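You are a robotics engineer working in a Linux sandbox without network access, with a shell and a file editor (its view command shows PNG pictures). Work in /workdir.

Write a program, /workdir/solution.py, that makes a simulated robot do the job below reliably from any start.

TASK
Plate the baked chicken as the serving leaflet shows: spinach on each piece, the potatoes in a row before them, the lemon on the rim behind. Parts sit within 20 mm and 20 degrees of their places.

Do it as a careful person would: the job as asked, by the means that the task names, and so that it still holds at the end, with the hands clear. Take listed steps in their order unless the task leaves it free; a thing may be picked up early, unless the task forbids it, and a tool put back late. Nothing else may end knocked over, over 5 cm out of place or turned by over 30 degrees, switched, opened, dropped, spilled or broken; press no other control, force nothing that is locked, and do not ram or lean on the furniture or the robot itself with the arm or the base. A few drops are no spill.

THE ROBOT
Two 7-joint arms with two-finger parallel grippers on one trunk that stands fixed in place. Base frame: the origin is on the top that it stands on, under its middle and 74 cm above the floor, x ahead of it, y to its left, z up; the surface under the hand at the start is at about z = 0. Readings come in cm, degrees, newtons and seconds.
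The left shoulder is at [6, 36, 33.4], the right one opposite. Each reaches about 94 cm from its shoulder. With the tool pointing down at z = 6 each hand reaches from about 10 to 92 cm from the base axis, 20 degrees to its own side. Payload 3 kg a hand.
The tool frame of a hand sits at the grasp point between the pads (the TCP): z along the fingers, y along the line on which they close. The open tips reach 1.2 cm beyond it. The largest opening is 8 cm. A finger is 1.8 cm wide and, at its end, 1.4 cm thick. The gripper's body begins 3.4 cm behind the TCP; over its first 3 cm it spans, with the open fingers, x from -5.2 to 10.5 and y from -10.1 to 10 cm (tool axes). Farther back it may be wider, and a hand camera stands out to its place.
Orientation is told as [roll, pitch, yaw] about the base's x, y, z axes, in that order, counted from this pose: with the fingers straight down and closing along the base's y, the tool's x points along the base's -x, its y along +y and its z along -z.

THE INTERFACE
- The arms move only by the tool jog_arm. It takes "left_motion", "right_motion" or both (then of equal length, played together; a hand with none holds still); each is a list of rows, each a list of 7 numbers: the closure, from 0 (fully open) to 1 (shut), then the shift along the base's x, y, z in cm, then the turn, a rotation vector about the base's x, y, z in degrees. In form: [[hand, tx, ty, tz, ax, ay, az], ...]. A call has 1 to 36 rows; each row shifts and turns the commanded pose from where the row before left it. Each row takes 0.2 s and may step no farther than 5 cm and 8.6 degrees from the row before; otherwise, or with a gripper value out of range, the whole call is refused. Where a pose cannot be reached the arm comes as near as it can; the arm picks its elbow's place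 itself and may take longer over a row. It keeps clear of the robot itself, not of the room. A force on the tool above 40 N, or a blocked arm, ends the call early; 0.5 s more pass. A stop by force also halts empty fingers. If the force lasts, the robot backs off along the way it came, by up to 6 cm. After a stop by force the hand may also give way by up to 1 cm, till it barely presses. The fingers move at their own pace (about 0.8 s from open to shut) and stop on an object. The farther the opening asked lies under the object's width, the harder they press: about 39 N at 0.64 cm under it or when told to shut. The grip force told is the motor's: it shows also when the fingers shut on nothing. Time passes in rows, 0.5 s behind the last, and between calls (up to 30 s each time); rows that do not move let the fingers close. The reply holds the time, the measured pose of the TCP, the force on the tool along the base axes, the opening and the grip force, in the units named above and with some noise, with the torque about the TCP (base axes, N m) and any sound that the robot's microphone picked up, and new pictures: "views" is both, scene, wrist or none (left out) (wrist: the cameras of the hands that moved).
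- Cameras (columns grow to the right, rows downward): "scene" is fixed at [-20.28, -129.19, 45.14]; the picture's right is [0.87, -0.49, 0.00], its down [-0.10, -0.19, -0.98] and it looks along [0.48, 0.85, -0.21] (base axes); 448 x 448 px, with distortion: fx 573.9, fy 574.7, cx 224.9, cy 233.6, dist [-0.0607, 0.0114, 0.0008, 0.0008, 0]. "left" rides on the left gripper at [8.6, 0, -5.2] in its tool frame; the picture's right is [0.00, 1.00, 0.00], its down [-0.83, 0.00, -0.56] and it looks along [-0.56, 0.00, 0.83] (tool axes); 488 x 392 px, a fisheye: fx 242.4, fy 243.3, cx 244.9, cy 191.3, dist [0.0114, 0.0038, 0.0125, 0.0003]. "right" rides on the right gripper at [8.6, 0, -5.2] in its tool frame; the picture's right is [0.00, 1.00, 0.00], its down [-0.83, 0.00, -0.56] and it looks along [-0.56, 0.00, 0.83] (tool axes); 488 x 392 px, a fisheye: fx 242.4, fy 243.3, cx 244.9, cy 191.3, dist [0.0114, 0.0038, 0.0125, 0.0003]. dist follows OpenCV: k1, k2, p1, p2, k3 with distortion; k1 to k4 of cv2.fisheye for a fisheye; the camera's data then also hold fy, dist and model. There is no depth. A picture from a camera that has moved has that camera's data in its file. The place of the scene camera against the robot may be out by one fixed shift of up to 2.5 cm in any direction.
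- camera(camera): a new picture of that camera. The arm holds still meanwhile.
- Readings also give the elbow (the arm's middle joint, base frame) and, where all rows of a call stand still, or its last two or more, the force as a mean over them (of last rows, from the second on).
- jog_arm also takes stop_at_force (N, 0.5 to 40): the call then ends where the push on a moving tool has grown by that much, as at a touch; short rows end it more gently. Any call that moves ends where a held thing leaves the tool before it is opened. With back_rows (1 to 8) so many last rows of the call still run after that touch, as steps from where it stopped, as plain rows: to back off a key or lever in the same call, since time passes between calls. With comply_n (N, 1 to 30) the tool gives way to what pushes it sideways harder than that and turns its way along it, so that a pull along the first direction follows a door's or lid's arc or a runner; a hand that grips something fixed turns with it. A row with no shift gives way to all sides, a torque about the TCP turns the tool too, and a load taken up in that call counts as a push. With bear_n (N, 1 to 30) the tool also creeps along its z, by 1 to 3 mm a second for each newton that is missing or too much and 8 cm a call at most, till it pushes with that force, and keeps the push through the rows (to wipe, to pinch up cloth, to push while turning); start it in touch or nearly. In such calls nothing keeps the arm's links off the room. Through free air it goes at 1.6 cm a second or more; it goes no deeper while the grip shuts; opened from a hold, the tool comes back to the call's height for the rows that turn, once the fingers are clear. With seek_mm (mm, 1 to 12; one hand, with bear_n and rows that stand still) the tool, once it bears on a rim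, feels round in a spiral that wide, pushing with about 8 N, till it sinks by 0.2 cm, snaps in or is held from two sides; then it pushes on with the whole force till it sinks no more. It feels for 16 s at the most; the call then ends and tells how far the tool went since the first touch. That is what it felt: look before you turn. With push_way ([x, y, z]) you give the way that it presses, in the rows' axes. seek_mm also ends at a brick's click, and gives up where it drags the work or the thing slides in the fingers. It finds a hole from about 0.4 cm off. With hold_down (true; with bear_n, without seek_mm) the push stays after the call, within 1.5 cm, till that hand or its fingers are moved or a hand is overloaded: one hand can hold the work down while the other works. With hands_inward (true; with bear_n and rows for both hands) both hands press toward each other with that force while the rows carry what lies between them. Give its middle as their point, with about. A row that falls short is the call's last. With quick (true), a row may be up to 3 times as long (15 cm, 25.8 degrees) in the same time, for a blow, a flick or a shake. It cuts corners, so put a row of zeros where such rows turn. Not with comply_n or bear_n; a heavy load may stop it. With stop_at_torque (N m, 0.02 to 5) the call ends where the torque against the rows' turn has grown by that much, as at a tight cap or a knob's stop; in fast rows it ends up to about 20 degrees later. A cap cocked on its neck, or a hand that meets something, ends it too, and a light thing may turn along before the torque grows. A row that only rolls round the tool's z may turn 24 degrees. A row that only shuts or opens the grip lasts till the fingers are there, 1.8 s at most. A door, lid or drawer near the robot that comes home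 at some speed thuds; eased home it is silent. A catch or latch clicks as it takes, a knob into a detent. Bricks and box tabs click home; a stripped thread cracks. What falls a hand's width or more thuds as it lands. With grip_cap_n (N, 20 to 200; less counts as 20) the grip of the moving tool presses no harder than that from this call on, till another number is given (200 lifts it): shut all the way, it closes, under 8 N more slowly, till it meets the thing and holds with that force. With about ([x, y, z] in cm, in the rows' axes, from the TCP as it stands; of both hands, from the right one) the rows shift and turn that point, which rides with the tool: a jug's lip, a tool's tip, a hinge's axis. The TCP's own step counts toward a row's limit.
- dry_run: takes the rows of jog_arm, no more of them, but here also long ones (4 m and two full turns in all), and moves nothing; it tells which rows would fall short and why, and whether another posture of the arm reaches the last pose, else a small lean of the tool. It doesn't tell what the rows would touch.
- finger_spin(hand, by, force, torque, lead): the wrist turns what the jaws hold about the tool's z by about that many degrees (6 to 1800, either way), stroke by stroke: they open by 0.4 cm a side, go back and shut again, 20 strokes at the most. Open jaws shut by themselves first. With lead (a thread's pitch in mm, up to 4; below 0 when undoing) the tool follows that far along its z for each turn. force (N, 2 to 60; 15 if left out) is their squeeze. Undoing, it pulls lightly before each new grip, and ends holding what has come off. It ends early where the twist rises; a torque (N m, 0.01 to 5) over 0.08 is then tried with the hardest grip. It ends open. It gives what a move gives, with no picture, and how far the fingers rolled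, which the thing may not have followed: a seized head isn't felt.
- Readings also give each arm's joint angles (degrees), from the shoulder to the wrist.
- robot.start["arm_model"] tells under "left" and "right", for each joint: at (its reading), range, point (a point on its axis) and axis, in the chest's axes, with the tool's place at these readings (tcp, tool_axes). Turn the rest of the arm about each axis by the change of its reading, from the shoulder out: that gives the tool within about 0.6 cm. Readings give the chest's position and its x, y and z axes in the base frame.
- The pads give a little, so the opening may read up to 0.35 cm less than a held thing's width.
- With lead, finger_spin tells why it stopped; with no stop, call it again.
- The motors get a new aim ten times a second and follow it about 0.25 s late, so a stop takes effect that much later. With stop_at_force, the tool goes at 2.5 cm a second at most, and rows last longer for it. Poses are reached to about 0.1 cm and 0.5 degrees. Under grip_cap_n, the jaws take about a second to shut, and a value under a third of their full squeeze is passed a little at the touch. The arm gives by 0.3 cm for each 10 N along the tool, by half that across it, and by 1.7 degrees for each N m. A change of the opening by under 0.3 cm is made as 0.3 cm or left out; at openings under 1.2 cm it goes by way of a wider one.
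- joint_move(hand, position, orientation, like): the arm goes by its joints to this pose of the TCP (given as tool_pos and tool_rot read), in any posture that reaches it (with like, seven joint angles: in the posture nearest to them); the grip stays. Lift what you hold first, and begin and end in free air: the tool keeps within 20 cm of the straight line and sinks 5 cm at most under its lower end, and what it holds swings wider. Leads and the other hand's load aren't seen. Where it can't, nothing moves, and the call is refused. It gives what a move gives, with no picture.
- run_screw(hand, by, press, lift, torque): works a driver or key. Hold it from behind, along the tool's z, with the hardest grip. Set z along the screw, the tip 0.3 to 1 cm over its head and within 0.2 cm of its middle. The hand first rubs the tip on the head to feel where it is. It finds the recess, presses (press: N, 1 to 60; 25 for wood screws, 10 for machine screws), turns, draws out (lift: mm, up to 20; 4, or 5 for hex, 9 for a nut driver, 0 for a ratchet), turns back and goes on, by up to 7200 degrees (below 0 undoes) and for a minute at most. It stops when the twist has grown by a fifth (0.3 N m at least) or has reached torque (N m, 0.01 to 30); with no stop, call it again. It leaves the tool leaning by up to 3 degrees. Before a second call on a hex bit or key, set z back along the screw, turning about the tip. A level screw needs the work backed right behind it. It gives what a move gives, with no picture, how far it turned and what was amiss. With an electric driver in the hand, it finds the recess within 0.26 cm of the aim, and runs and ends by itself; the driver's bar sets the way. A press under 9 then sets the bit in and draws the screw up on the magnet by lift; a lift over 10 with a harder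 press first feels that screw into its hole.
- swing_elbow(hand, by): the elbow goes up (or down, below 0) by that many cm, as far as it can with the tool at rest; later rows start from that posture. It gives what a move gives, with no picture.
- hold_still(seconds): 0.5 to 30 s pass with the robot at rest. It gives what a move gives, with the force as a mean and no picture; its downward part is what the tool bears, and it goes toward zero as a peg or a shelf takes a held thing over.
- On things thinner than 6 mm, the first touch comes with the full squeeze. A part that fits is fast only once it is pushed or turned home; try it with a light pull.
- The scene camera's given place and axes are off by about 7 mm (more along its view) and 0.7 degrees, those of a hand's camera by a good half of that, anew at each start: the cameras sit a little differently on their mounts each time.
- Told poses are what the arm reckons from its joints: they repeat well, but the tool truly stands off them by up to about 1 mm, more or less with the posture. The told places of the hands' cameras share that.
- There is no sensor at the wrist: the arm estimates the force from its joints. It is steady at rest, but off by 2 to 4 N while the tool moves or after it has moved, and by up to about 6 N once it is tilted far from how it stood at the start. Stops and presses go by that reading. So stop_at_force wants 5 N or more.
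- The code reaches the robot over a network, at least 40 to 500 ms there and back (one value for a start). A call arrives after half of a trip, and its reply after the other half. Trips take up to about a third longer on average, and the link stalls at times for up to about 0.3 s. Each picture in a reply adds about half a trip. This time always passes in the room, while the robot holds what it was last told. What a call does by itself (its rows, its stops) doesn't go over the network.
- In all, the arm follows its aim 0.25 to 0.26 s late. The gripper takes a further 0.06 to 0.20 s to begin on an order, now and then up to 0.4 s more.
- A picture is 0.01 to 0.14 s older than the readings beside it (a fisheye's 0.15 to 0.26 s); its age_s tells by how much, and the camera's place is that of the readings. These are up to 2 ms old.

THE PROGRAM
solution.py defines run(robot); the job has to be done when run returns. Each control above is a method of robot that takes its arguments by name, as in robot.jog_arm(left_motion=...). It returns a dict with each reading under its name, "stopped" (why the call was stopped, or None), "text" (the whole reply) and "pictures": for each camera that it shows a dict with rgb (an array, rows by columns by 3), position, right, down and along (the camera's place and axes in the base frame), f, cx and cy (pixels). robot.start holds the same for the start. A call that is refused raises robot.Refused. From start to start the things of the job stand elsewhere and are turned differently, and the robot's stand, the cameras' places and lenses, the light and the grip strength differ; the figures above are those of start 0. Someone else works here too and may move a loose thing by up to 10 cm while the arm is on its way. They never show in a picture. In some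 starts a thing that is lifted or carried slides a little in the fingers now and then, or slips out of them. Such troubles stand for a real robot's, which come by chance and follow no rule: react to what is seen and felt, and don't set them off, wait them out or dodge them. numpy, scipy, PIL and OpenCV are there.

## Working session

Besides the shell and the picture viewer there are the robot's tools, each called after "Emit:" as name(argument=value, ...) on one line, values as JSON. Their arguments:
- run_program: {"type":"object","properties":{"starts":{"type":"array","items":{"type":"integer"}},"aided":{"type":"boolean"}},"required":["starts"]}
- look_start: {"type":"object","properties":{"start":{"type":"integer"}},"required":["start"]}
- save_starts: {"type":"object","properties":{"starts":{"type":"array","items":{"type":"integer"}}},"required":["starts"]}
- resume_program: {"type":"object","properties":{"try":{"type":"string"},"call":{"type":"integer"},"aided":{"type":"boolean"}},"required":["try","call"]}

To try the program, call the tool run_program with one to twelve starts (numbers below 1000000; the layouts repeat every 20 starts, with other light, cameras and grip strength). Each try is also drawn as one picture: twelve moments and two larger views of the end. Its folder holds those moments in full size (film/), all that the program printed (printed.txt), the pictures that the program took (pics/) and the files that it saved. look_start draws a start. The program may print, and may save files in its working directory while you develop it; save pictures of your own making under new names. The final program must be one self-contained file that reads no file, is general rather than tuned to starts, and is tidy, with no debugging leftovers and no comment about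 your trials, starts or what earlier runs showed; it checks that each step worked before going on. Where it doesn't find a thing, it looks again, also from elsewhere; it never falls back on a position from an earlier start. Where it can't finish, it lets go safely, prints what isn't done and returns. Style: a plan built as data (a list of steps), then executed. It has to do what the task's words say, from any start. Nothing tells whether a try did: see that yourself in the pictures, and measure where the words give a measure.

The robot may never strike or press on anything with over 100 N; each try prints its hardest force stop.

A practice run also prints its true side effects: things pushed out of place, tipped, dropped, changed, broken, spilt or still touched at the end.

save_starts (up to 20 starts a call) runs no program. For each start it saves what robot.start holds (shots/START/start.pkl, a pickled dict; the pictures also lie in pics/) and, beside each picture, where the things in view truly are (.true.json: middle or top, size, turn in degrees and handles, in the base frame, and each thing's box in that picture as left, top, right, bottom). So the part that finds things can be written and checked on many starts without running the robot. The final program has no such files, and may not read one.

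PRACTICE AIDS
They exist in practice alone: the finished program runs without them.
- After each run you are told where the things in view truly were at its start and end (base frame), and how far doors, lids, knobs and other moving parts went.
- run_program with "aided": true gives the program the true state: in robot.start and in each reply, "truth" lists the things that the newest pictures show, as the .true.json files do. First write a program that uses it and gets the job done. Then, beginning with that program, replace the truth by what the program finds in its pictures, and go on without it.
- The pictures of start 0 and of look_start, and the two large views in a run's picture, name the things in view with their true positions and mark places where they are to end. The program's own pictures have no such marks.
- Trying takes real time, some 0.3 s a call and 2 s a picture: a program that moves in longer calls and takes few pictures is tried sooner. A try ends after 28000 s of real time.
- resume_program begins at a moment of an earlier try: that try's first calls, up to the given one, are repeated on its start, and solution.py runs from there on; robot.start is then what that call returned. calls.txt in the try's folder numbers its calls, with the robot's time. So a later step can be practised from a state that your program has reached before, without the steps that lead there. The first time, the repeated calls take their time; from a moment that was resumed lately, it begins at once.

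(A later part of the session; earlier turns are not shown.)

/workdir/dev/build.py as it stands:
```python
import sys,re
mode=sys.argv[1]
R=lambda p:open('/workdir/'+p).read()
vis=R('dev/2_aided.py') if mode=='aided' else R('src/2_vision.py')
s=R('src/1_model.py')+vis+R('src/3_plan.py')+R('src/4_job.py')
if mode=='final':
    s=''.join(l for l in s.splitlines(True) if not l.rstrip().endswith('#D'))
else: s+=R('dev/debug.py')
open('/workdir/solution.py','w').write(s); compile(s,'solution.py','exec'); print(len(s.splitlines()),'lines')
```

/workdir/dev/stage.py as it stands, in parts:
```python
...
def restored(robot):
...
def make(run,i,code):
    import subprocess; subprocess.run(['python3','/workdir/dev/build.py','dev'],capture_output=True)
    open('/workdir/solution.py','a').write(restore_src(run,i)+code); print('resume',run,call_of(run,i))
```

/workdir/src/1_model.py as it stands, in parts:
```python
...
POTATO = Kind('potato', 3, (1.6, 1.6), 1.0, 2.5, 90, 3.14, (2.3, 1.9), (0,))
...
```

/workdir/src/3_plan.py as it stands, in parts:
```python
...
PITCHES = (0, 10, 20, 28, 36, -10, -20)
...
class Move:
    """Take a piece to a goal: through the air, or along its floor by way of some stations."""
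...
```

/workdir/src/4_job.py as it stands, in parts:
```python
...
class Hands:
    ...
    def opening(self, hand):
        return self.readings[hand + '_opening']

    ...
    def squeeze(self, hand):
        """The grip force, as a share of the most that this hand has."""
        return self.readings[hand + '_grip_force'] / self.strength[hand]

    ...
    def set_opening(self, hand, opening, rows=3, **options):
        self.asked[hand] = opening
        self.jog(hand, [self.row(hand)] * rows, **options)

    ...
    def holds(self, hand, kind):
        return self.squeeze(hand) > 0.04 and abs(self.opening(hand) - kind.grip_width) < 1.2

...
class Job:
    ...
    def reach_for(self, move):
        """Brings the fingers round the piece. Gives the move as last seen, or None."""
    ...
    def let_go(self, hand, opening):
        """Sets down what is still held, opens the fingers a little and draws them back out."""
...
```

```bash
cd /workdir && cat > dev/lg.sh <<'E'
cut -c1-175 runs/$1/log.txt | grep -v "^     " | grep -v "calibrate\|^seen\|^fmax\|^cal \|^under \[" | sed 's/ t=[0-9.]*//; s/stop stopped in row [0-9]* ([a-z]* hand): /STOP /; s/  */ /g' | awk '/^ \[/{sub(/ [a-z_]* [lr]\] \[.*/,"]"); printf "%s",$0; next}/^(pinch|put|lost|gone|press|back|noplan|jump)/{printf " | %s",$0; next}{print ""; printf "%s",$0}'; echo
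E
chmod +x dev/lg.sh; grep fmax runs/040_start76/log.txt; dev/lg.sh 040_start76 | tail -12; echo; dev/lg.sh 040_start72 | sed -n 4,12p; echo; dev/lg.sh 040_start78 | tail -7; echo; dev/lg.sh 040_start79 | tail -7
```

```text
fmax 31.1
fmax 31.2
right spinach left pinch [ 40.3 27.3 2. 0. 0. -60. ] [ 37.7 -11.9 5.2 0. 0. -59. ] 5.0 [23] | pinch spinach 3.09 3.29/15.6 0.50 [24] | put 3.29/0.51 [25] [26]
left spinach left pinch [44.8 18.2 2. 0. 0. 0. ] [37.8 -4.9 5.2 0. 0. 1. ] 5.0 [27] | pinch spinach 3.09 3.31/14.0 0.45 [28] | put 3.31/0.44 [29] [30]
left potato right pinch [ 30. -31.7 2.7 0. 20. 5. ] [ 30.9 -4.5 3.2 0. 20. 181. ] 4.6 [31] | gone [32] [33]
left potato right pinch [ 32.7 -38.6 2.7 0. 10. -50. ] [30.9 -4.5 2.9 0. 10. 1. ] 4.6 [34] | pinch potato 2.75 2.88/7.2 0.23 [35] | put 2.88/0.23 [36] [37]
right potato right pinch [ 29.4 -34.7 2.7 0. 20. 5. ] [ 31.2 -12.4 3.2 0. 20. 1. ] 4.6 [38] | pinch potato 2.75 2.90/9.7 0.31 [39] | put 2.90/0.30 [40] [41]
middle potato right pinch [ 37. -32. 2.7 0. 0. 85. ] [29.9 -8.5 2.9 0. 0. 91. ] 4.6 [42]
STOP the held thing left the tool; the comma [ 37. -32.2 2.8 -0.1 0.3 85.1] | pinch potato 2.75 2.32/20.8 0.67 | lost 2.72 0.0 [43] [44] [45]
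middle potato right pinch [ 37.3 -32. 2.7 0. 0. 90. ] [29.9 -8.5 2.9 0. 0. 91. ] 4.6 [46] | pinch potato 2.75 2.81/0.1 0.00 | pinch potato 2.45 2.50/4.4 0.14 [47] | put 2.50/0.13 [48] [49]
lemon right cage slide [ 46.6 -35.5 2.8 0. 0. -57. ] [ 44.7 -36. 2.8 0. 0. -57. ] 3.8 [50] [51] [52]
lemon right pinch [ 44.9 -36.4 1.6 -0. 0. 120. ] [45.4 -8.3 3.5 -6.4 0. 91. ] 3.3 [53]
STOP the force on the tool changed by as muc [ 4.50e+01 -3.66e+01 1.60e+00 -1.00e-01 -1.00e-01 1.17e+02] | pinch lemon 2.03 2.20/10.4 0.33 [54] | put 2.20/0.36 [55] [56]
untwist [23.0, -50.1, -29.6, 129.9, -22.1, 95.4, 0.4]

left chicken left pinch [37.1 32.1 2.6 0. 0. 3. ] [37.1 9.8 2.8 0. 0. -0. ] 6.0 [23] | pinch chicken 4.20 4.35/8.1 0.27 [24] | put 4.35/0.29 [25] [26]
right spinach left pinch [ 43.7 29.3 2. 0. 0. -75. ] [ 37.1 2.9 5.2 0. 0. -75. ] 5.0 [27] | pinch spinach 3.10 3.28/9.1 0.30 [28] | put 3.28/0.31 [29] [30] [31] [32] [33] [34] [35] [36] [37] [38] [39] [40] [41] [42] [43] [44] [45]
left potato right pinch [ 32.6 -21.3 2.7 0. 0. 35. ] [30.4 10.2 2.9 0. 0. 0. ] 4.6 [46] | pinch potato 2.73 2.93/10.5 0.31 [47] | put 2.93/0.28 [48] [49]
right potato right pinch [ 30.7 -14.1 2.7 0. 0. -5. ] [30.3 2.3 2.9 0. 0. 0. ] 4.6 [50] | pinch potato 2.73 2.95/8.5 0.25 [51] | put 2.95/0.23 [52] [53]
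middle potato right pinch [ 39.1 -13.4 2.7 0. 0. 85. ] [29. 6.2 2.9 0. 0. 90. ] 4.6 [54] | pinch potato 2.73 2.94/8.1 0.24 [55] | put 2.94/0.26 [56] [57]
lemon right cage slide [ 44.5 -24.2 2.8 -0. 0. -54. ] [ 44.4 -22.3 2.8 -0. 0. -14. ] 3.8 [58] [59] [60]
lemon right pinch [ 44.5 -22.2 1.6 -0. 0. -29. ] [44.6 6.2 3.2 -6.4 0. 90. ] 3.8 [61]
STOP the force on the tool changed by as muc [ 44.5 -22.2 1.7 0. 0. -29. ] | pinch lemon 2.01 2.23/11.1 0.33 [62] | put 2.21/0.30 [63] [64] [65] [66] [67] [68] [69] [70] [71] [72] [73] [74] [75] [76] [77] [78] [79] [80] [81] [82] [83] [84] [85] [86] [87] [88] [89]
untwist [21.2, -48.7, -28.7, 129.7, -21.5, 95.1, -0.7] [90] [91] [92] [93] [94] [95]

middle potato right pinch [ 35.9 -23. 2.7 0. 0. 90. ] [31.2 2.1 2.9 0. 0. 94. ] 4.6 [39] | pinch potato 2.79 2.98/4.7 0.18 [40] | put 2.98/0.20 [41] [42]
lemon right pinch [ 43.6 -23.3 1.6 -0. 0. 42. ] [46.6 3.2 3.2 -6.4 0. 94. ] 3.8 [43]
STOP the force on the tool changed by as muc [ 43.5 -23.4 1.6 -0.2 -0.1 42.1] | pinch lemon 2.07 2.24/6.4 0.25
STOP the held thing left the tool; the comma [ 43.6 -23.4 2.7 0. -0.1 42.1] | lost 2.08 0.0 [44] [45] [46]
lemon right pinch [ 43.3 -23.3 1.6 -0. 0. 42. ] [46.6 3.2 3.2 -6.4 0. 94. ] 3.8 [47]
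STOP the force on the tool passed its limit [ 43.2 -23.4 1.6 0. -0.2 42.1]
STOP the force on the tool passed its limit [ 43.3 -23.4 1.6 0. 0. 42.1] | pinch lemon 2.07 2.24/6.6 0.26 [48] | put 2.24/0.24 [49] [50]

left potato right pinch [ 31. -27.7 2.7 0. 20. 85. ] [ 32.2 -2.3 3.2 0. 20. 171. ] 4.6 [41] | pinch potato 2.82 2.96/6.9 0.32 [42] | put 2.96/0.31 [43] [44]
right potato right pinch [ 32.7 -36.5 2.7 0. 10. -45. ] [ 30.8 -10.1 2.9 0. 10. -9. ] 4.6 [45] | pinch potato 2.82 2.96/6.7 0.31 [46] | put 2.96/0.29 [47] [48]
middle potato right pinch [ 37.2 -30.1 2.7 0. 0. 85. ] [30.1 -6.1 2.9 0. 0. 81. ] 4.6 [49] | pinch potato 2.82 2.96/6.4 0.30 [50] | put 2.96/0.32 [51] [52]
lemon right cage slide [ 44.7 -27.9 2.8 0. 0. 42. ] [ 44.2 -29.7 2.8 0. 0. 2. ] 3.8 [53] [54] [55]
lemon right pinch [ 44.5 -30. 1.6 -0. 0. 197. ] [45.5 -8.5 3.5 -6.4 0. 81. ] 3.8 [56]
STOP the force on the tool changed by as muc [ 44.8 -29.8 1.6 0. 0.2 193.8] | pinch lemon 2.10 2.23/8.7 0.40 [57] | put 2.23/0.38 [58] [59]
untwist [39.7, -57.9, -36.2, 128.4, -30.9, 102.0, 11.8]
```

```bash
cd /workdir && cat > dev/pst.py <<'E'
import glob,re,numpy as np,sys
R={}
for d in sorted(glob.glob('runs/*/log.txt')):
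    if int(d[5:8])<int(sys.argv[1]): continue
    L=open(d).read().splitlines(); fm=[float(l.split()[1]) for l in L if l.startswith('fmax')]
    if len(fm)<2: continue
    for l in L:
        m=re.match(r'^(.*?) (left|right) pinch +(slide )?\[(.*?)\]',l)
        if m: hand=m[2]; pitch=float(m[4].split()[4])
        m=re.match(r'pinch (\w+) ([\d.]+) ([\d.]+)/([\d.]+)',l)
        if m: R.setdefault(m[1],[]).append((fm[hand=='right'],float(m[2]),float(m[3]),float(m[4]),pitch))
for k,v in R.items():
    v=np.array(v); print(k,len(v))
    for lo,hi in ((0,20),(20,25),(25,30),(30,50)):
        w=v[(v[:,0]>=lo)&(v[:,0]<hi)]
        if len(w): print('  Fmax',lo,hi,'gap',' '.join('%d'%round(100*x) for x in sorted(w[:,2]-w[:,1])),'| F %.1f..%.1f'%(w[:,3].min(),w[:,3].max()))
E
python3 dev/pst.py 28; grep -n camera runs/040_start76/calls.txt | sed -n 42,44p
```

```text
chicken 53
  Fmax 0 20 gap -6 -6 -5 -5 13 15 16 18 18 18 22 22 | F 0.0..6.2
  Fmax 20 25 gap 12 12 12 15 15 15 15 15 15 15 15 16 16 17 17 17 21 | F 6.2..10.2
  Fmax 25 30 gap 14 15 15 15 15 16 17 17 17 18 19 20 20 20 22 | F 5.9..11.1
  Fmax 30 50 gap -6 -5 -4 15 15 15 17 22 24 | F 0.0..12.0
spinach 51
  Fmax 0 20 gap 18 20 20 20 20 23 23 25 | F 5.3..7.1
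  Fmax 20 25 gap -4 4 4 14 14 14 15 15 16 16 16 16 17 17 19 19 19 19 20 22 22 24 | F 0.0..10.4
  Fmax 25 30 gap 16 16 16 18 18 18 18 18 19 19 21 21 21 23 | F 6.5..12.2
  Fmax 30 50 gap 18 20 20 20 22 22 22 | F 7.0..15.6
potato 66
  Fmax 0 20 gap 11 14 14 14 14 17 17 19 19 | F 3.9..6.0
  Fmax 20 25 gap 13 13 13 13 13 13 14 14 14 14 14 14 16 16 16 16 16 17 18 18 18 18 18 19 20 | F 4.2..9.1
  Fmax 25 30 gap 12 13 13 13 13 13 15 15 15 16 16 16 16 16 17 17 18 19 19 19 19 | F 4.7..10.4
  Fmax 30 50 gap -43 5 6 13 15 19 20 21 22 22 22 | F 0.1..20.8
lemon 24
  Fmax 0 20 gap 16 18 18 19 | F 4.1..6.1
  Fmax 20 25 gap 13 13 15 16 17 17 18 19 | F 5.2..8.7
  Fmax 25 30 gap 15 15 16 17 17 17 17 18 | F 6.4..11.6
  Fmax 30 50 gap 7 17 21 22 | F 4.5..11.1
203:203 296.4 s camera
207:207 302.4 s camera
219:219 321.5 s camera
```

```bash
cd /workdir && python3 - <<'E'
import sys; sys.path.insert(0,'/workdir/dev')
from stage import make
make('040_start76',33,'''
def run(robot):
    job=restored(robot); H=job.hands; h='right'; sc=job.scene
    for k,f in enumerate(sorted([f for f in sc.foods if f.kind is POTATO],key=lambda f:-f.xy[0])):
        c=[q for p in PITCHES for q in job.planner.holds(h,f,'pinch',p)]
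        m=job.reach_for(Move(f,f,c[0][2]))
        if not m: continue
        o=''
        for w in (2.68,2.68,2.6,2.6,2.52,2.52,2.46,2.40,2.34,2.28,2.22,2.16):
            H.set_opening(h,3.4); H.set_opening(h,w,8); o+=' %.2f:%.2f/%.1f%s'%(w,H.opening(h),H.readings[h+'_grip_force'],'S'*bool(H.readings['stopped']))
        print(m.hold.pitch,o); job.let_go(h,4.2)
''')
E
```

```text
resume 040_start76 157
```

Emit:
resume_program(try="040_start76", call=157)

```text
start 76: the program ran to its end; ended at 397 s after 99 calls; force stops 0; side effects: pl potato0 broken; pl potato1 broken; pl potato2 broken; picture: runs/041_start76/film.png
truly, at the start (base frame, cm): flowered serving plate middle [35.1, -8.4, 1.1], turned -89.0 degrees; baked chicken piece middle [32.3, 25.7, 1.7], turned -7.0 degrees; creamed spinach clump middle [40.4, 27.3, 1.3], turned 87.0 degrees; baked chicken piece middle [32.3, 17.3, 1.7], turned 7.0 degrees; creamed spinach clump middle [44.9, 18.1, 1.3], turned -87.0 degrees; roast potato middle [30.0, -31.8, 1.7], turned -87.0 degrees; roast potato middle [32.8, -38.7, 1.7], turned -47.0 degrees; roast potato middle [37.0, -32.0, 1.7], turned -7.0 degrees; lemon wedge middle [46.3, -35.7, 1.3], turned -57.0 degrees; serving leaflet middle [62.3, -7.0, 13.3], turned -90.0 degrees; small foil-lined pan middle [37.3, 21.5, 1.8], turned -90.0 degrees; steel tray middle [37.1, -35.0, 0.6], turned -87.0 degrees
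truly, at the end (base frame, cm): flowered serving plate middle [35.1, -8.4, 1.1], turned -89.0 degrees; baked chicken piece middle [37.8, -11.8, 2.0], turned 1.0 degrees; creamed spinach clump middle [37.5, -11.7, 4.2], turned 89.0 degrees; baked chicken piece middle [37.8, -4.9, 2.0], turned 1.0 degrees; creamed spinach clump middle [37.3, -5.3, 4.2], turned -85.0 degrees; roast potato middle [29.4, -34.7, 1.7], turned -88.0 degrees; roast potato middle [32.8, -38.6, 1.7], turned -42.0 degrees; roast potato middle [37.0, -32.0, 1.7], turned -5.0 degrees; lemon wedge middle [46.3, -35.7, 1.3], turned -57.0 degrees; steel tray middle [37.1, -35.0, 0.6], turned -87.0 degrees; serving leaflet middle [62.3, -7.0, 13.3], turned -90.0 degrees
0  2.68:2.29/22.6S 2.68:2.72/0.0 2.60:2.63/0.1 2.60:2.63/0.0 2.52:2.52/0.0 2.52:2.52/0.0 2.46:2.45/1.0 2.40:2.41/2.3S 2.34:2.39/3.0 2.28:2.00/27.6S 2.22:2.25/2.0 2.16:1.91/29.2S
10  2.68:2.38/3.0S 2.68:2.68/0.0 2.60:2.59/1.4 2.60:2.59/0.8 2.52:2.54/1.7 2.52:2.52/0.0 2.46:2.45/1.2 2.40:2.41/2.0S 2.34:2.39/3.2 2.28:2.02/27.7S 2.22:2.25/1.5 2.16:1.93/29.6S
20  2.68:2.84/11.6 2.68:2.83/9.7 2.60:2.75/12.5 2.60:2.75/13.3 2.52:2.74/12.4 2.52:2.70/14.5 2.46:2.66/13.0 2.40:2.61/13.8 2.34:2.56/19.7 2.28:2.54/20.0 2.22:2.47/19.2 2.16:2.36/16.5
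```

```bash
cd /workdir && cat > dev/exp_jump.py <<'E'
import sys; sys.path.insert(0,'/workdir/dev')
from stage import make
make(sys.argv[1],int(sys.argv[2]),'''
def run(robot):
    job=restored(robot); H=job.hands; sc=job.scene; kind=%s; h='right' if kind is POTATO else 'left'
    f=sorted([f for f in sc.foods if f.kind is kind],key=lambda f:-f.xy[0])[0]
    c=[q for p in PITCHES for q in job.planner.holds(h,f,'pinch',p)]
    m=job.reach_for(Move(f,f,c[0][2])); res={}; W=kind.grip_width
    def rd():
        g=H.opening(h)-H.asked[h]
        return ('J' if H.squeeze(h)>.62 and g<.15 else '%%d'%%round(100*g))+'S'*bool(H.readings['stopped'])
    %s
    for k,v in res.items(): print(k,' '.join(v))
    job.let_go(h,W+1)
'''%(sys.argv[3],sys.argv[4].replace('\n','\n    ')))
E
python3 dev/exp_jump.py 040_start76 14 CHICKEN "
for rep in range(5):
  for pre,rows in ((.3,3),(.3,8),(.3,1),(.9,3)):
    for d in (.25,.33,.41,.5,.6):
      H.set_opening(h,W+pre); H.set_opening(h,W-d,rows); res.setdefault((pre,rows),[]).append(rd()+' |'*(d==.6))
"
```

```text
resume 040_start76 52
```

Emit:
resume_program(try="040_start76", call=52)

```text
start 76: the program ran to its end; ended at 401 s after 209 calls; force stops 0; side effects: pl chicken0 broken; picture: runs/042_start76/film.png
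truly, at the start (base frame, cm): flowered serving plate middle [35.1, -8.4, 1.1], turned -89.0 degrees; baked chicken piece middle [32.3, 25.7, 1.7], turned -7.0 degrees; creamed spinach clump middle [40.4, 27.3, 1.3], turned 87.0 degrees; baked chicken piece middle [32.3, 17.3, 1.7], turned 7.0 degrees; creamed spinach clump middle [44.9, 18.1, 1.3], turned -87.0 degrees; roast potato middle [30.0, -31.8, 1.7], turned -87.0 degrees; roast potato middle [32.8, -38.7, 1.7], turned -47.0 degrees; roast potato middle [37.0, -32.0, 1.7], turned -7.0 degrees; lemon wedge middle [46.3, -35.7, 1.3], turned -57.0 degrees; serving leaflet middle [62.3, -7.0, 13.3], turned -90.0 degrees; small foil-lined pan middle [37.3, 21.5, 1.8], turned -90.0 degrees; steel tray middle [37.1, -35.0, 0.6], turned -87.0 degrees
truly, at the end (base frame, cm): flowered serving plate middle [35.1, -8.4, 1.1], turned -89.0 degrees; baked chicken piece middle [32.4, 25.6, 1.7], turned -8.0 degrees; creamed spinach clump middle [40.4, 27.3, 1.3], turned 87.0 degrees; baked chicken piece middle [32.3, 17.3, 1.7], turned 7.0 degrees; creamed spinach clump middle [44.9, 18.1, 1.3], turned -87.0 degrees; roast potato middle [30.0, -31.8, 1.7], turned -87.0 degrees; roast potato middle [32.8, -38.7, 1.7], turned -47.0 degrees; roast potato middle [37.0, -32.0, 1.7], turned -7.0 degrees; lemon wedge middle [46.3, -35.7, 1.3], turned -57.0 degrees; small foil-lined pan middle [37.3, 21.5, 1.8], turned -90.0 degrees; serving leaflet middle [62.3, -7.0, 13.3], turned -90.0 degrees
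(0.3, 3) JS JS 10 11 18 | 3 -4S 8 15 16 | -8 -4S 8 11 16 | 1 2 -3S 10 12 | -3 5 -8 JS 9 |
(0.3, 8) 3 JS 8 11 16 | 3 -4S 10 15 18 | 4 -4 8 10 18 | -3 0 4 40S 11 | 3 2 2 -1S 12 |
(0.3, 1) 3 JS 10 10 18 | -6 -2 10 15 20 | 3 -2S 10 10 18 | -5 3 -7 2 3S | -3 5 -8 JS 11 |
(0.9, 3) 3 -2S 10 10 16 | -8 -2S 10 10 20 | 3 JS 4 4S 16 | 4 2 2 JS 12 | -3 5 -8 -1S 12 |
```

```bash
cd /workdir && python3 dev/build.py dev && wc -l src/*.py && cat src/1_model.py
```

```text
1495 lines
  276 src/1_model.py
  367 src/2_vision.py
  338 src/3_plan.py
  488 src/4_job.py
 1469 total
"""Plate the baked chicken as the serving leaflet shows.

Lengths are in cm and angles in degrees, in the base frame. A pose of a hand is the array
[x, y, z, roll, pitch, yaw]. Everything is found with the two hand cameras.
"""
import itertools
import math
from dataclasses import dataclass, replace

import cv2
import numpy as np
from scipy.ndimage import uniform_filter1d
from scipy.optimize import least_squares
from scipy.spatial.transform import Rotation


# ------------------------------------------------------------------ the things and the plan

@dataclass(frozen=True)
class Kind:
    """A kind of food. Its x axis runs along its length; it is gripped across its width."""
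    name: str
    count: int
    half: tuple          # half length and half width
    corner: float        # radius of the outline's corners
    height: float
    repeat: int          # the turn after which it looks the same
    grip_width: float    # the opening at which the pads begin to press
    grip_heights: tuple  # of the TCP over its underside, best first
    grip_shifts: tuple   # of the TCP along the pads, best first


CHICKEN = Kind('chicken', 2, (4.4, 2.3), 2.1, 2.6, 360, 4.58, (2.15, 2.45), (0, -0.8, 0.8))
SPINACH = Kind('spinach', 2, (1.8, 1.8), 1.8, 1.7, 15, 3.48, (1.6, 1.85), (0, -0.4, 0.4))
POTATO = Kind('potato', 3, (1.6, 1.6), 1.0, 2.5, 90, 3.14, (2.3, 1.9), (0,))
LEMON = Kind('lemon', 1, (3.0, 1.2), 1.1, 1.9, 360, 2.42, (1.2,), (0,))
KINDS = (CHICKEN, SPINACH, POTATO, LEMON)


@dataclass(frozen=True)
class Step:
    """Put a piece at a place, given as ahead of and to the left of the plate's middle."""
    name: str
    kind: Kind
    place: tuple
    allowance: tuple = (0, 0)  # how far it is aimed off that place, to leave room for the fingers
    turn: float = 0.0
    needs: tuple = ()


PLAN = [
    Step('right chicken', CHICKEN, (2.5, -3.0), (0.2, -0.45)),
    Step('left chicken', CHICKEN, (2.5, 3.0), (0.2, 0.45)),
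    Step('right spinach', SPINACH, (2.5, -3.0), needs=('right chicken', 'left chicken')),
    Step('left spinach', SPINACH, (2.5, 3.0), needs=('right chicken', 'left chicken')),
    Step('left potato', POTATO, (-4.05, 3.9)),
    Step('right potato', POTATO, (-4.05, -3.9)),
    Step('middle potato', POTATO, (-5.3, 0.0)),
    Step('lemon', LEMON, (10.8, 0.0), (-0.4, 0), turn=-90.0),
]


@dataclass(frozen=True)
class Vessel:
    """A rounded rectangular dish with an upright wall."""
    name: str
    half: tuple
    corner: float
    height: float
    wall: float   # from the outer edge to the inner face, at the top
    draft: float  # how much the inner face comes in for each cm down
    floor: float


PAN = Vessel('pan', (14.0, 11.0), 2.6, 3.5, 0.8, 0.15, 0.43)
TRAY = Vessel('tray', (12.0, 8.5), 1.4, 1.1, 0.55, 0.0, 0.43)
PLATE_RADIUS, PLATE_HEIGHT = 13.4, 2.3
PLATE = Vessel('plate', (PLATE_RADIUS,) * 2, PLATE_RADIUS, PLATE_HEIGHT, 0.0, 0.0, 0.65)
PLATE_PROFILE = ((6.7, 7.4, 8.45, 9.4, PLATE_RADIUS), (0.65, 0.9, 1.52, 1.85, PLATE_HEIGHT))
LEAFLET = 'leaflet'
LEAFLET_HALF_WIDTH, LEAFLET_HEIGHT, LEAFLET_LEAN = 21.0, 26.5, 0.506
LEAFLET_DEPTH = 20.0  # of its stand; the room's wall may begin right behind that


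def turned(xy, angle):
    """Points of the plane, turned about the origin."""
    c, s = math.cos(math.radians(angle)), math.sin(math.radians(angle))
    return np.asarray(xy, float) @ np.array([[c, s], [-s, c]])


def wrapped(angle, period=360):
    return (angle + period / 2) % period - period / 2


def length(vectors):
    return np.linalg.norm(vectors, axis=-1)


def at_height(xy, z):
    return np.concatenate([xy, np.broadcast_to(z, xy.shape[:-1])[..., None]], -1)


@dataclass(frozen=True, eq=False)
class Spot:
    """Where a thing lies and how it is turned."""
    xy: np.ndarray
    yaw: float

    def local(self, xy):
        return turned(np.asarray(xy)[..., :2] - self.xy, -self.yaw)

    def world(self, xy):
        return turned(xy, self.yaw) + self.xy

    def outside(self, shape, xy):
        """How far points are outside the outline of a Kind or Vessel lying here."""
        q = np.abs(self.local(xy)) - shape.half + shape.corner
        return length(np.maximum(q, 0)) + np.minimum(q.max(-1), 0) - shape.corner


@dataclass(frozen=True, eq=False)
class Food(Spot):
    kind: Kind
    z: float = 0.0        # of its underside
    slope: float = 0.0    # of what it lies on, across its width

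    def rides_on(self, other):
        return self.z > other.z + 1.5 and other.outside(other.kind, self.xy) < 0

    def overlaps(self, other):
        """Whether the two would fill much the same room."""
        return abs(self.z - other.z) < 1.5 and other.outside(other.kind, self.xy) < 0.35 * self.kind.half[1]


def outline(shape, count):
    """Points round the outline of a Kind or Vessel in its own axes, with their outward normals."""
    angles = np.linspace(0, 2 * np.pi, count, endpoint=False)
    normals = np.stack([np.cos(angles), np.sin(angles)], -1)
    straight = np.array(shape.half) - shape.corner
    return np.sign(normals.round(6)) * straight + shape.corner * normals, normals


def lump(half, taper, boxiness, height):
    """Points on a rounded lump that narrows toward +x."""
    def boxy(values, power):
        return np.sign(values) * np.abs(values) ** (2 / power)

    angles = np.linspace(0, 2 * np.pi, 24, endpoint=False)
    x, y = boxy(np.cos(angles), boxiness), boxy(np.sin(angles), boxiness)
    ring = np.stack([x, y * (1 - taper * x)], -1) * half
    return np.vstack([at_height(ring * boxy(math.cos(up), 2.7), height / 2 * (1 + boxy(math.sin(up), 2.7)))
                      for up in np.radians([-60, -30, 0, 30, 60])])


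def wedge(half, angle):
    """Points on a wedge that lies on one cut face, its straight edge along x and its rind to +y."""
    (a, b), arc = half, np.linspace(-np.pi / 2, np.pi / 2, 17)
    return np.array([[a * math.sin(t), 2 * b * math.cos(t) * math.cos(turn) - b, 2 * b * math.cos(t) * math.sin(turn) + 0.1]
                     for t in arc for turn in np.radians(np.linspace(0, angle, 4))])


BODIES = {CHICKEN: lump((4.4, 2.3), 0.15, 2.15, 2.6), SPINACH: lump((1.82, 1.82), 0.0, 2.0, 1.7),
          POTATO: lump((1.55, 1.55), 0.0, 2.55, 2.45), LEMON: wedge((2.95, 1.15), 48)}


def food_shape(food, lift=0.0):
    """Points on a piece as it lies, or lifted by so much."""
    body = BODIES[food.kind]
    return at_height(food.world(body[:, :2]), body[:, 2] + food.z + lift)


def gap(beside, above):
    """The distance from an upright block, given how far points are beside and above it."""
    return np.where((beside > 0) & (above > 0), np.hypot(beside, above), np.maximum(beside, above))


class Scene:
    """What is known of the table top."""

    def __init__(self):
        self.dishes = {}
        self.leaflet = None  # the middle of its foot, facing along -x
        self.foods = []

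    @property
    def plate(self):
        """Its yaw is the way from the potatoes' side to the lemon's."""
        return self.dishes.get(PLATE)

    @property
    def vessels(self):
        return {dish: spot for dish, spot in self.dishes.items() if dish is not PLATE}

    def missing(self):
        return [dish for dish in (PLATE, PAN, TRAY) if dish not in self.dishes]

    def floor(self, xy):
        """The height of the table or of the dish under these points."""
        xy = np.asarray(xy)[..., :2]
        z = np.zeros(xy.shape[:-1])
        for vessel, spot in self.vessels.items():
            z = np.where(spot.outside(vessel, xy) < -vessel.wall, vessel.floor, z)
        if self.plate is not None:
            r = length(xy - self.plate.xy)
            z = np.where(r < PLATE_RADIUS, np.interp(r, *PLATE_PROFILE), z)
        return z

    def resting(self, kind, xy, yaw):
        """A piece as it lies at this place; spinach may lie on chicken."""
        spot = Spot(np.asarray(xy, float), yaw)
        for under in self.foods:
            if kind is SPINACH and under.kind is CHICKEN and under.outside(CHICKEN, spot.xy) < -0.3:
                return Food(spot.xy, yaw, kind, under.z + CHICKEN.height)
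        feet = 0.7 * np.array(kind.half) * [[1, 0], [-1, 0], [0, 1], [0, -1]]
        z = self.floor(spot.world(feet))
        slope = math.degrees(math.atan2(z[2] - z[3], 2 * feet[2, 1]))
        return Food(spot.xy, yaw, kind, max(z[:2].mean(), z[2:].mean()), slope)

    def leaflet_gap(self, points):
        (x, y), z = self.leaflet.local(points).T, points[:, 2]
        before = (LEAFLET_LEAN * z - x) / math.hypot(1, LEAFLET_LEAN)
        return gap(gap(before, np.abs(y) - LEAFLET_HALF_WIDTH), z - LEAFLET_HEIGHT)

    def may_show(self, food, eye):
        """Whether a piece can lie there and be seen: not within the pan's wall, and not through the leaflet."""
        pan = self.dishes.get(PAN)
        if pan is not None and abs(pan.outside(PAN, food.xy) + 0.9) < 0.9:
            return False
        return self.leaflet is None or self.leaflet_gap(np.linspace(eye, [*food.xy, food.z + 1], 30)).min() > 0

    def room(self, points, skip=None):
        """How far the nearest of these points is from walls, food and the leaflet."""
        z = points[:, 2]
        gaps = [np.array([10.0])]
        for vessel, spot in self.vessels.items():
            out = spot.outside(vessel, points)
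            inner = -vessel.wall - vessel.draft * np.maximum(vessel.height - z, 0)
            gaps.append(gap(np.maximum(out, inner - out), z - vessel.height))
        if self.plate is not None:
            out = length(points[:, :2] - self.plate.xy) - PLATE_RADIUS
            gaps.append(gap(out, z - PLATE_HEIGHT)[out > 0])
        if self.leaflet is not None:
            gaps += [self.leaflet_gap(points), self.leaflet.xy[0] + LEAFLET_DEPTH - points[:, 0]]
        for food in self.foods:
            if skip is None or not (food is skip or food.rides_on(skip)):
                gaps.append(gap(food.outside(food.kind, points), z - food.z - food.kind.height))
        return float(np.concatenate(gaps).min())

    def headroom(self, points):
        """How far the lowest of these points is above the table or the dish under it."""
        return float((points[:, 2] - self.floor(points)).min())

    def on_plate(self, food):
        return length(food.xy - self.plate.xy) < PLATE_RADIUS

    def under(self, food):
        return next((other for other in self.foods if food.rides_on(other)), None)

    def exchange(self, old, new):
        self.foods = [food for food in self.foods if food is not old] + [new] * (new is not None)

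    def aim(self, step):
        """The piece of a step as it is to be laid; spinach goes on the middle of its chicken."""
        xy = self.plate.world(np.add(step.place, step.allowance))
        food = self.resting(step.kind, xy, self.plate.yaw + step.turn)
        under = self.under(food)
        return food if under is None else replace(food, xy=under.xy)

    def served(self, step, reach, turn):
        """The piece that lies within this reach and turn of a step's place, or None."""
        for food in self.foods:
            if (food.kind is step.kind and length(self.plate.local(food.xy) - step.place) < reach
                    and abs(wrapped(food.yaw - self.plate.yaw - step.turn, food.kind.repeat)) < turn
                    and (food.kind is not SPINACH or self.under(food))):
                return food
        return None
```

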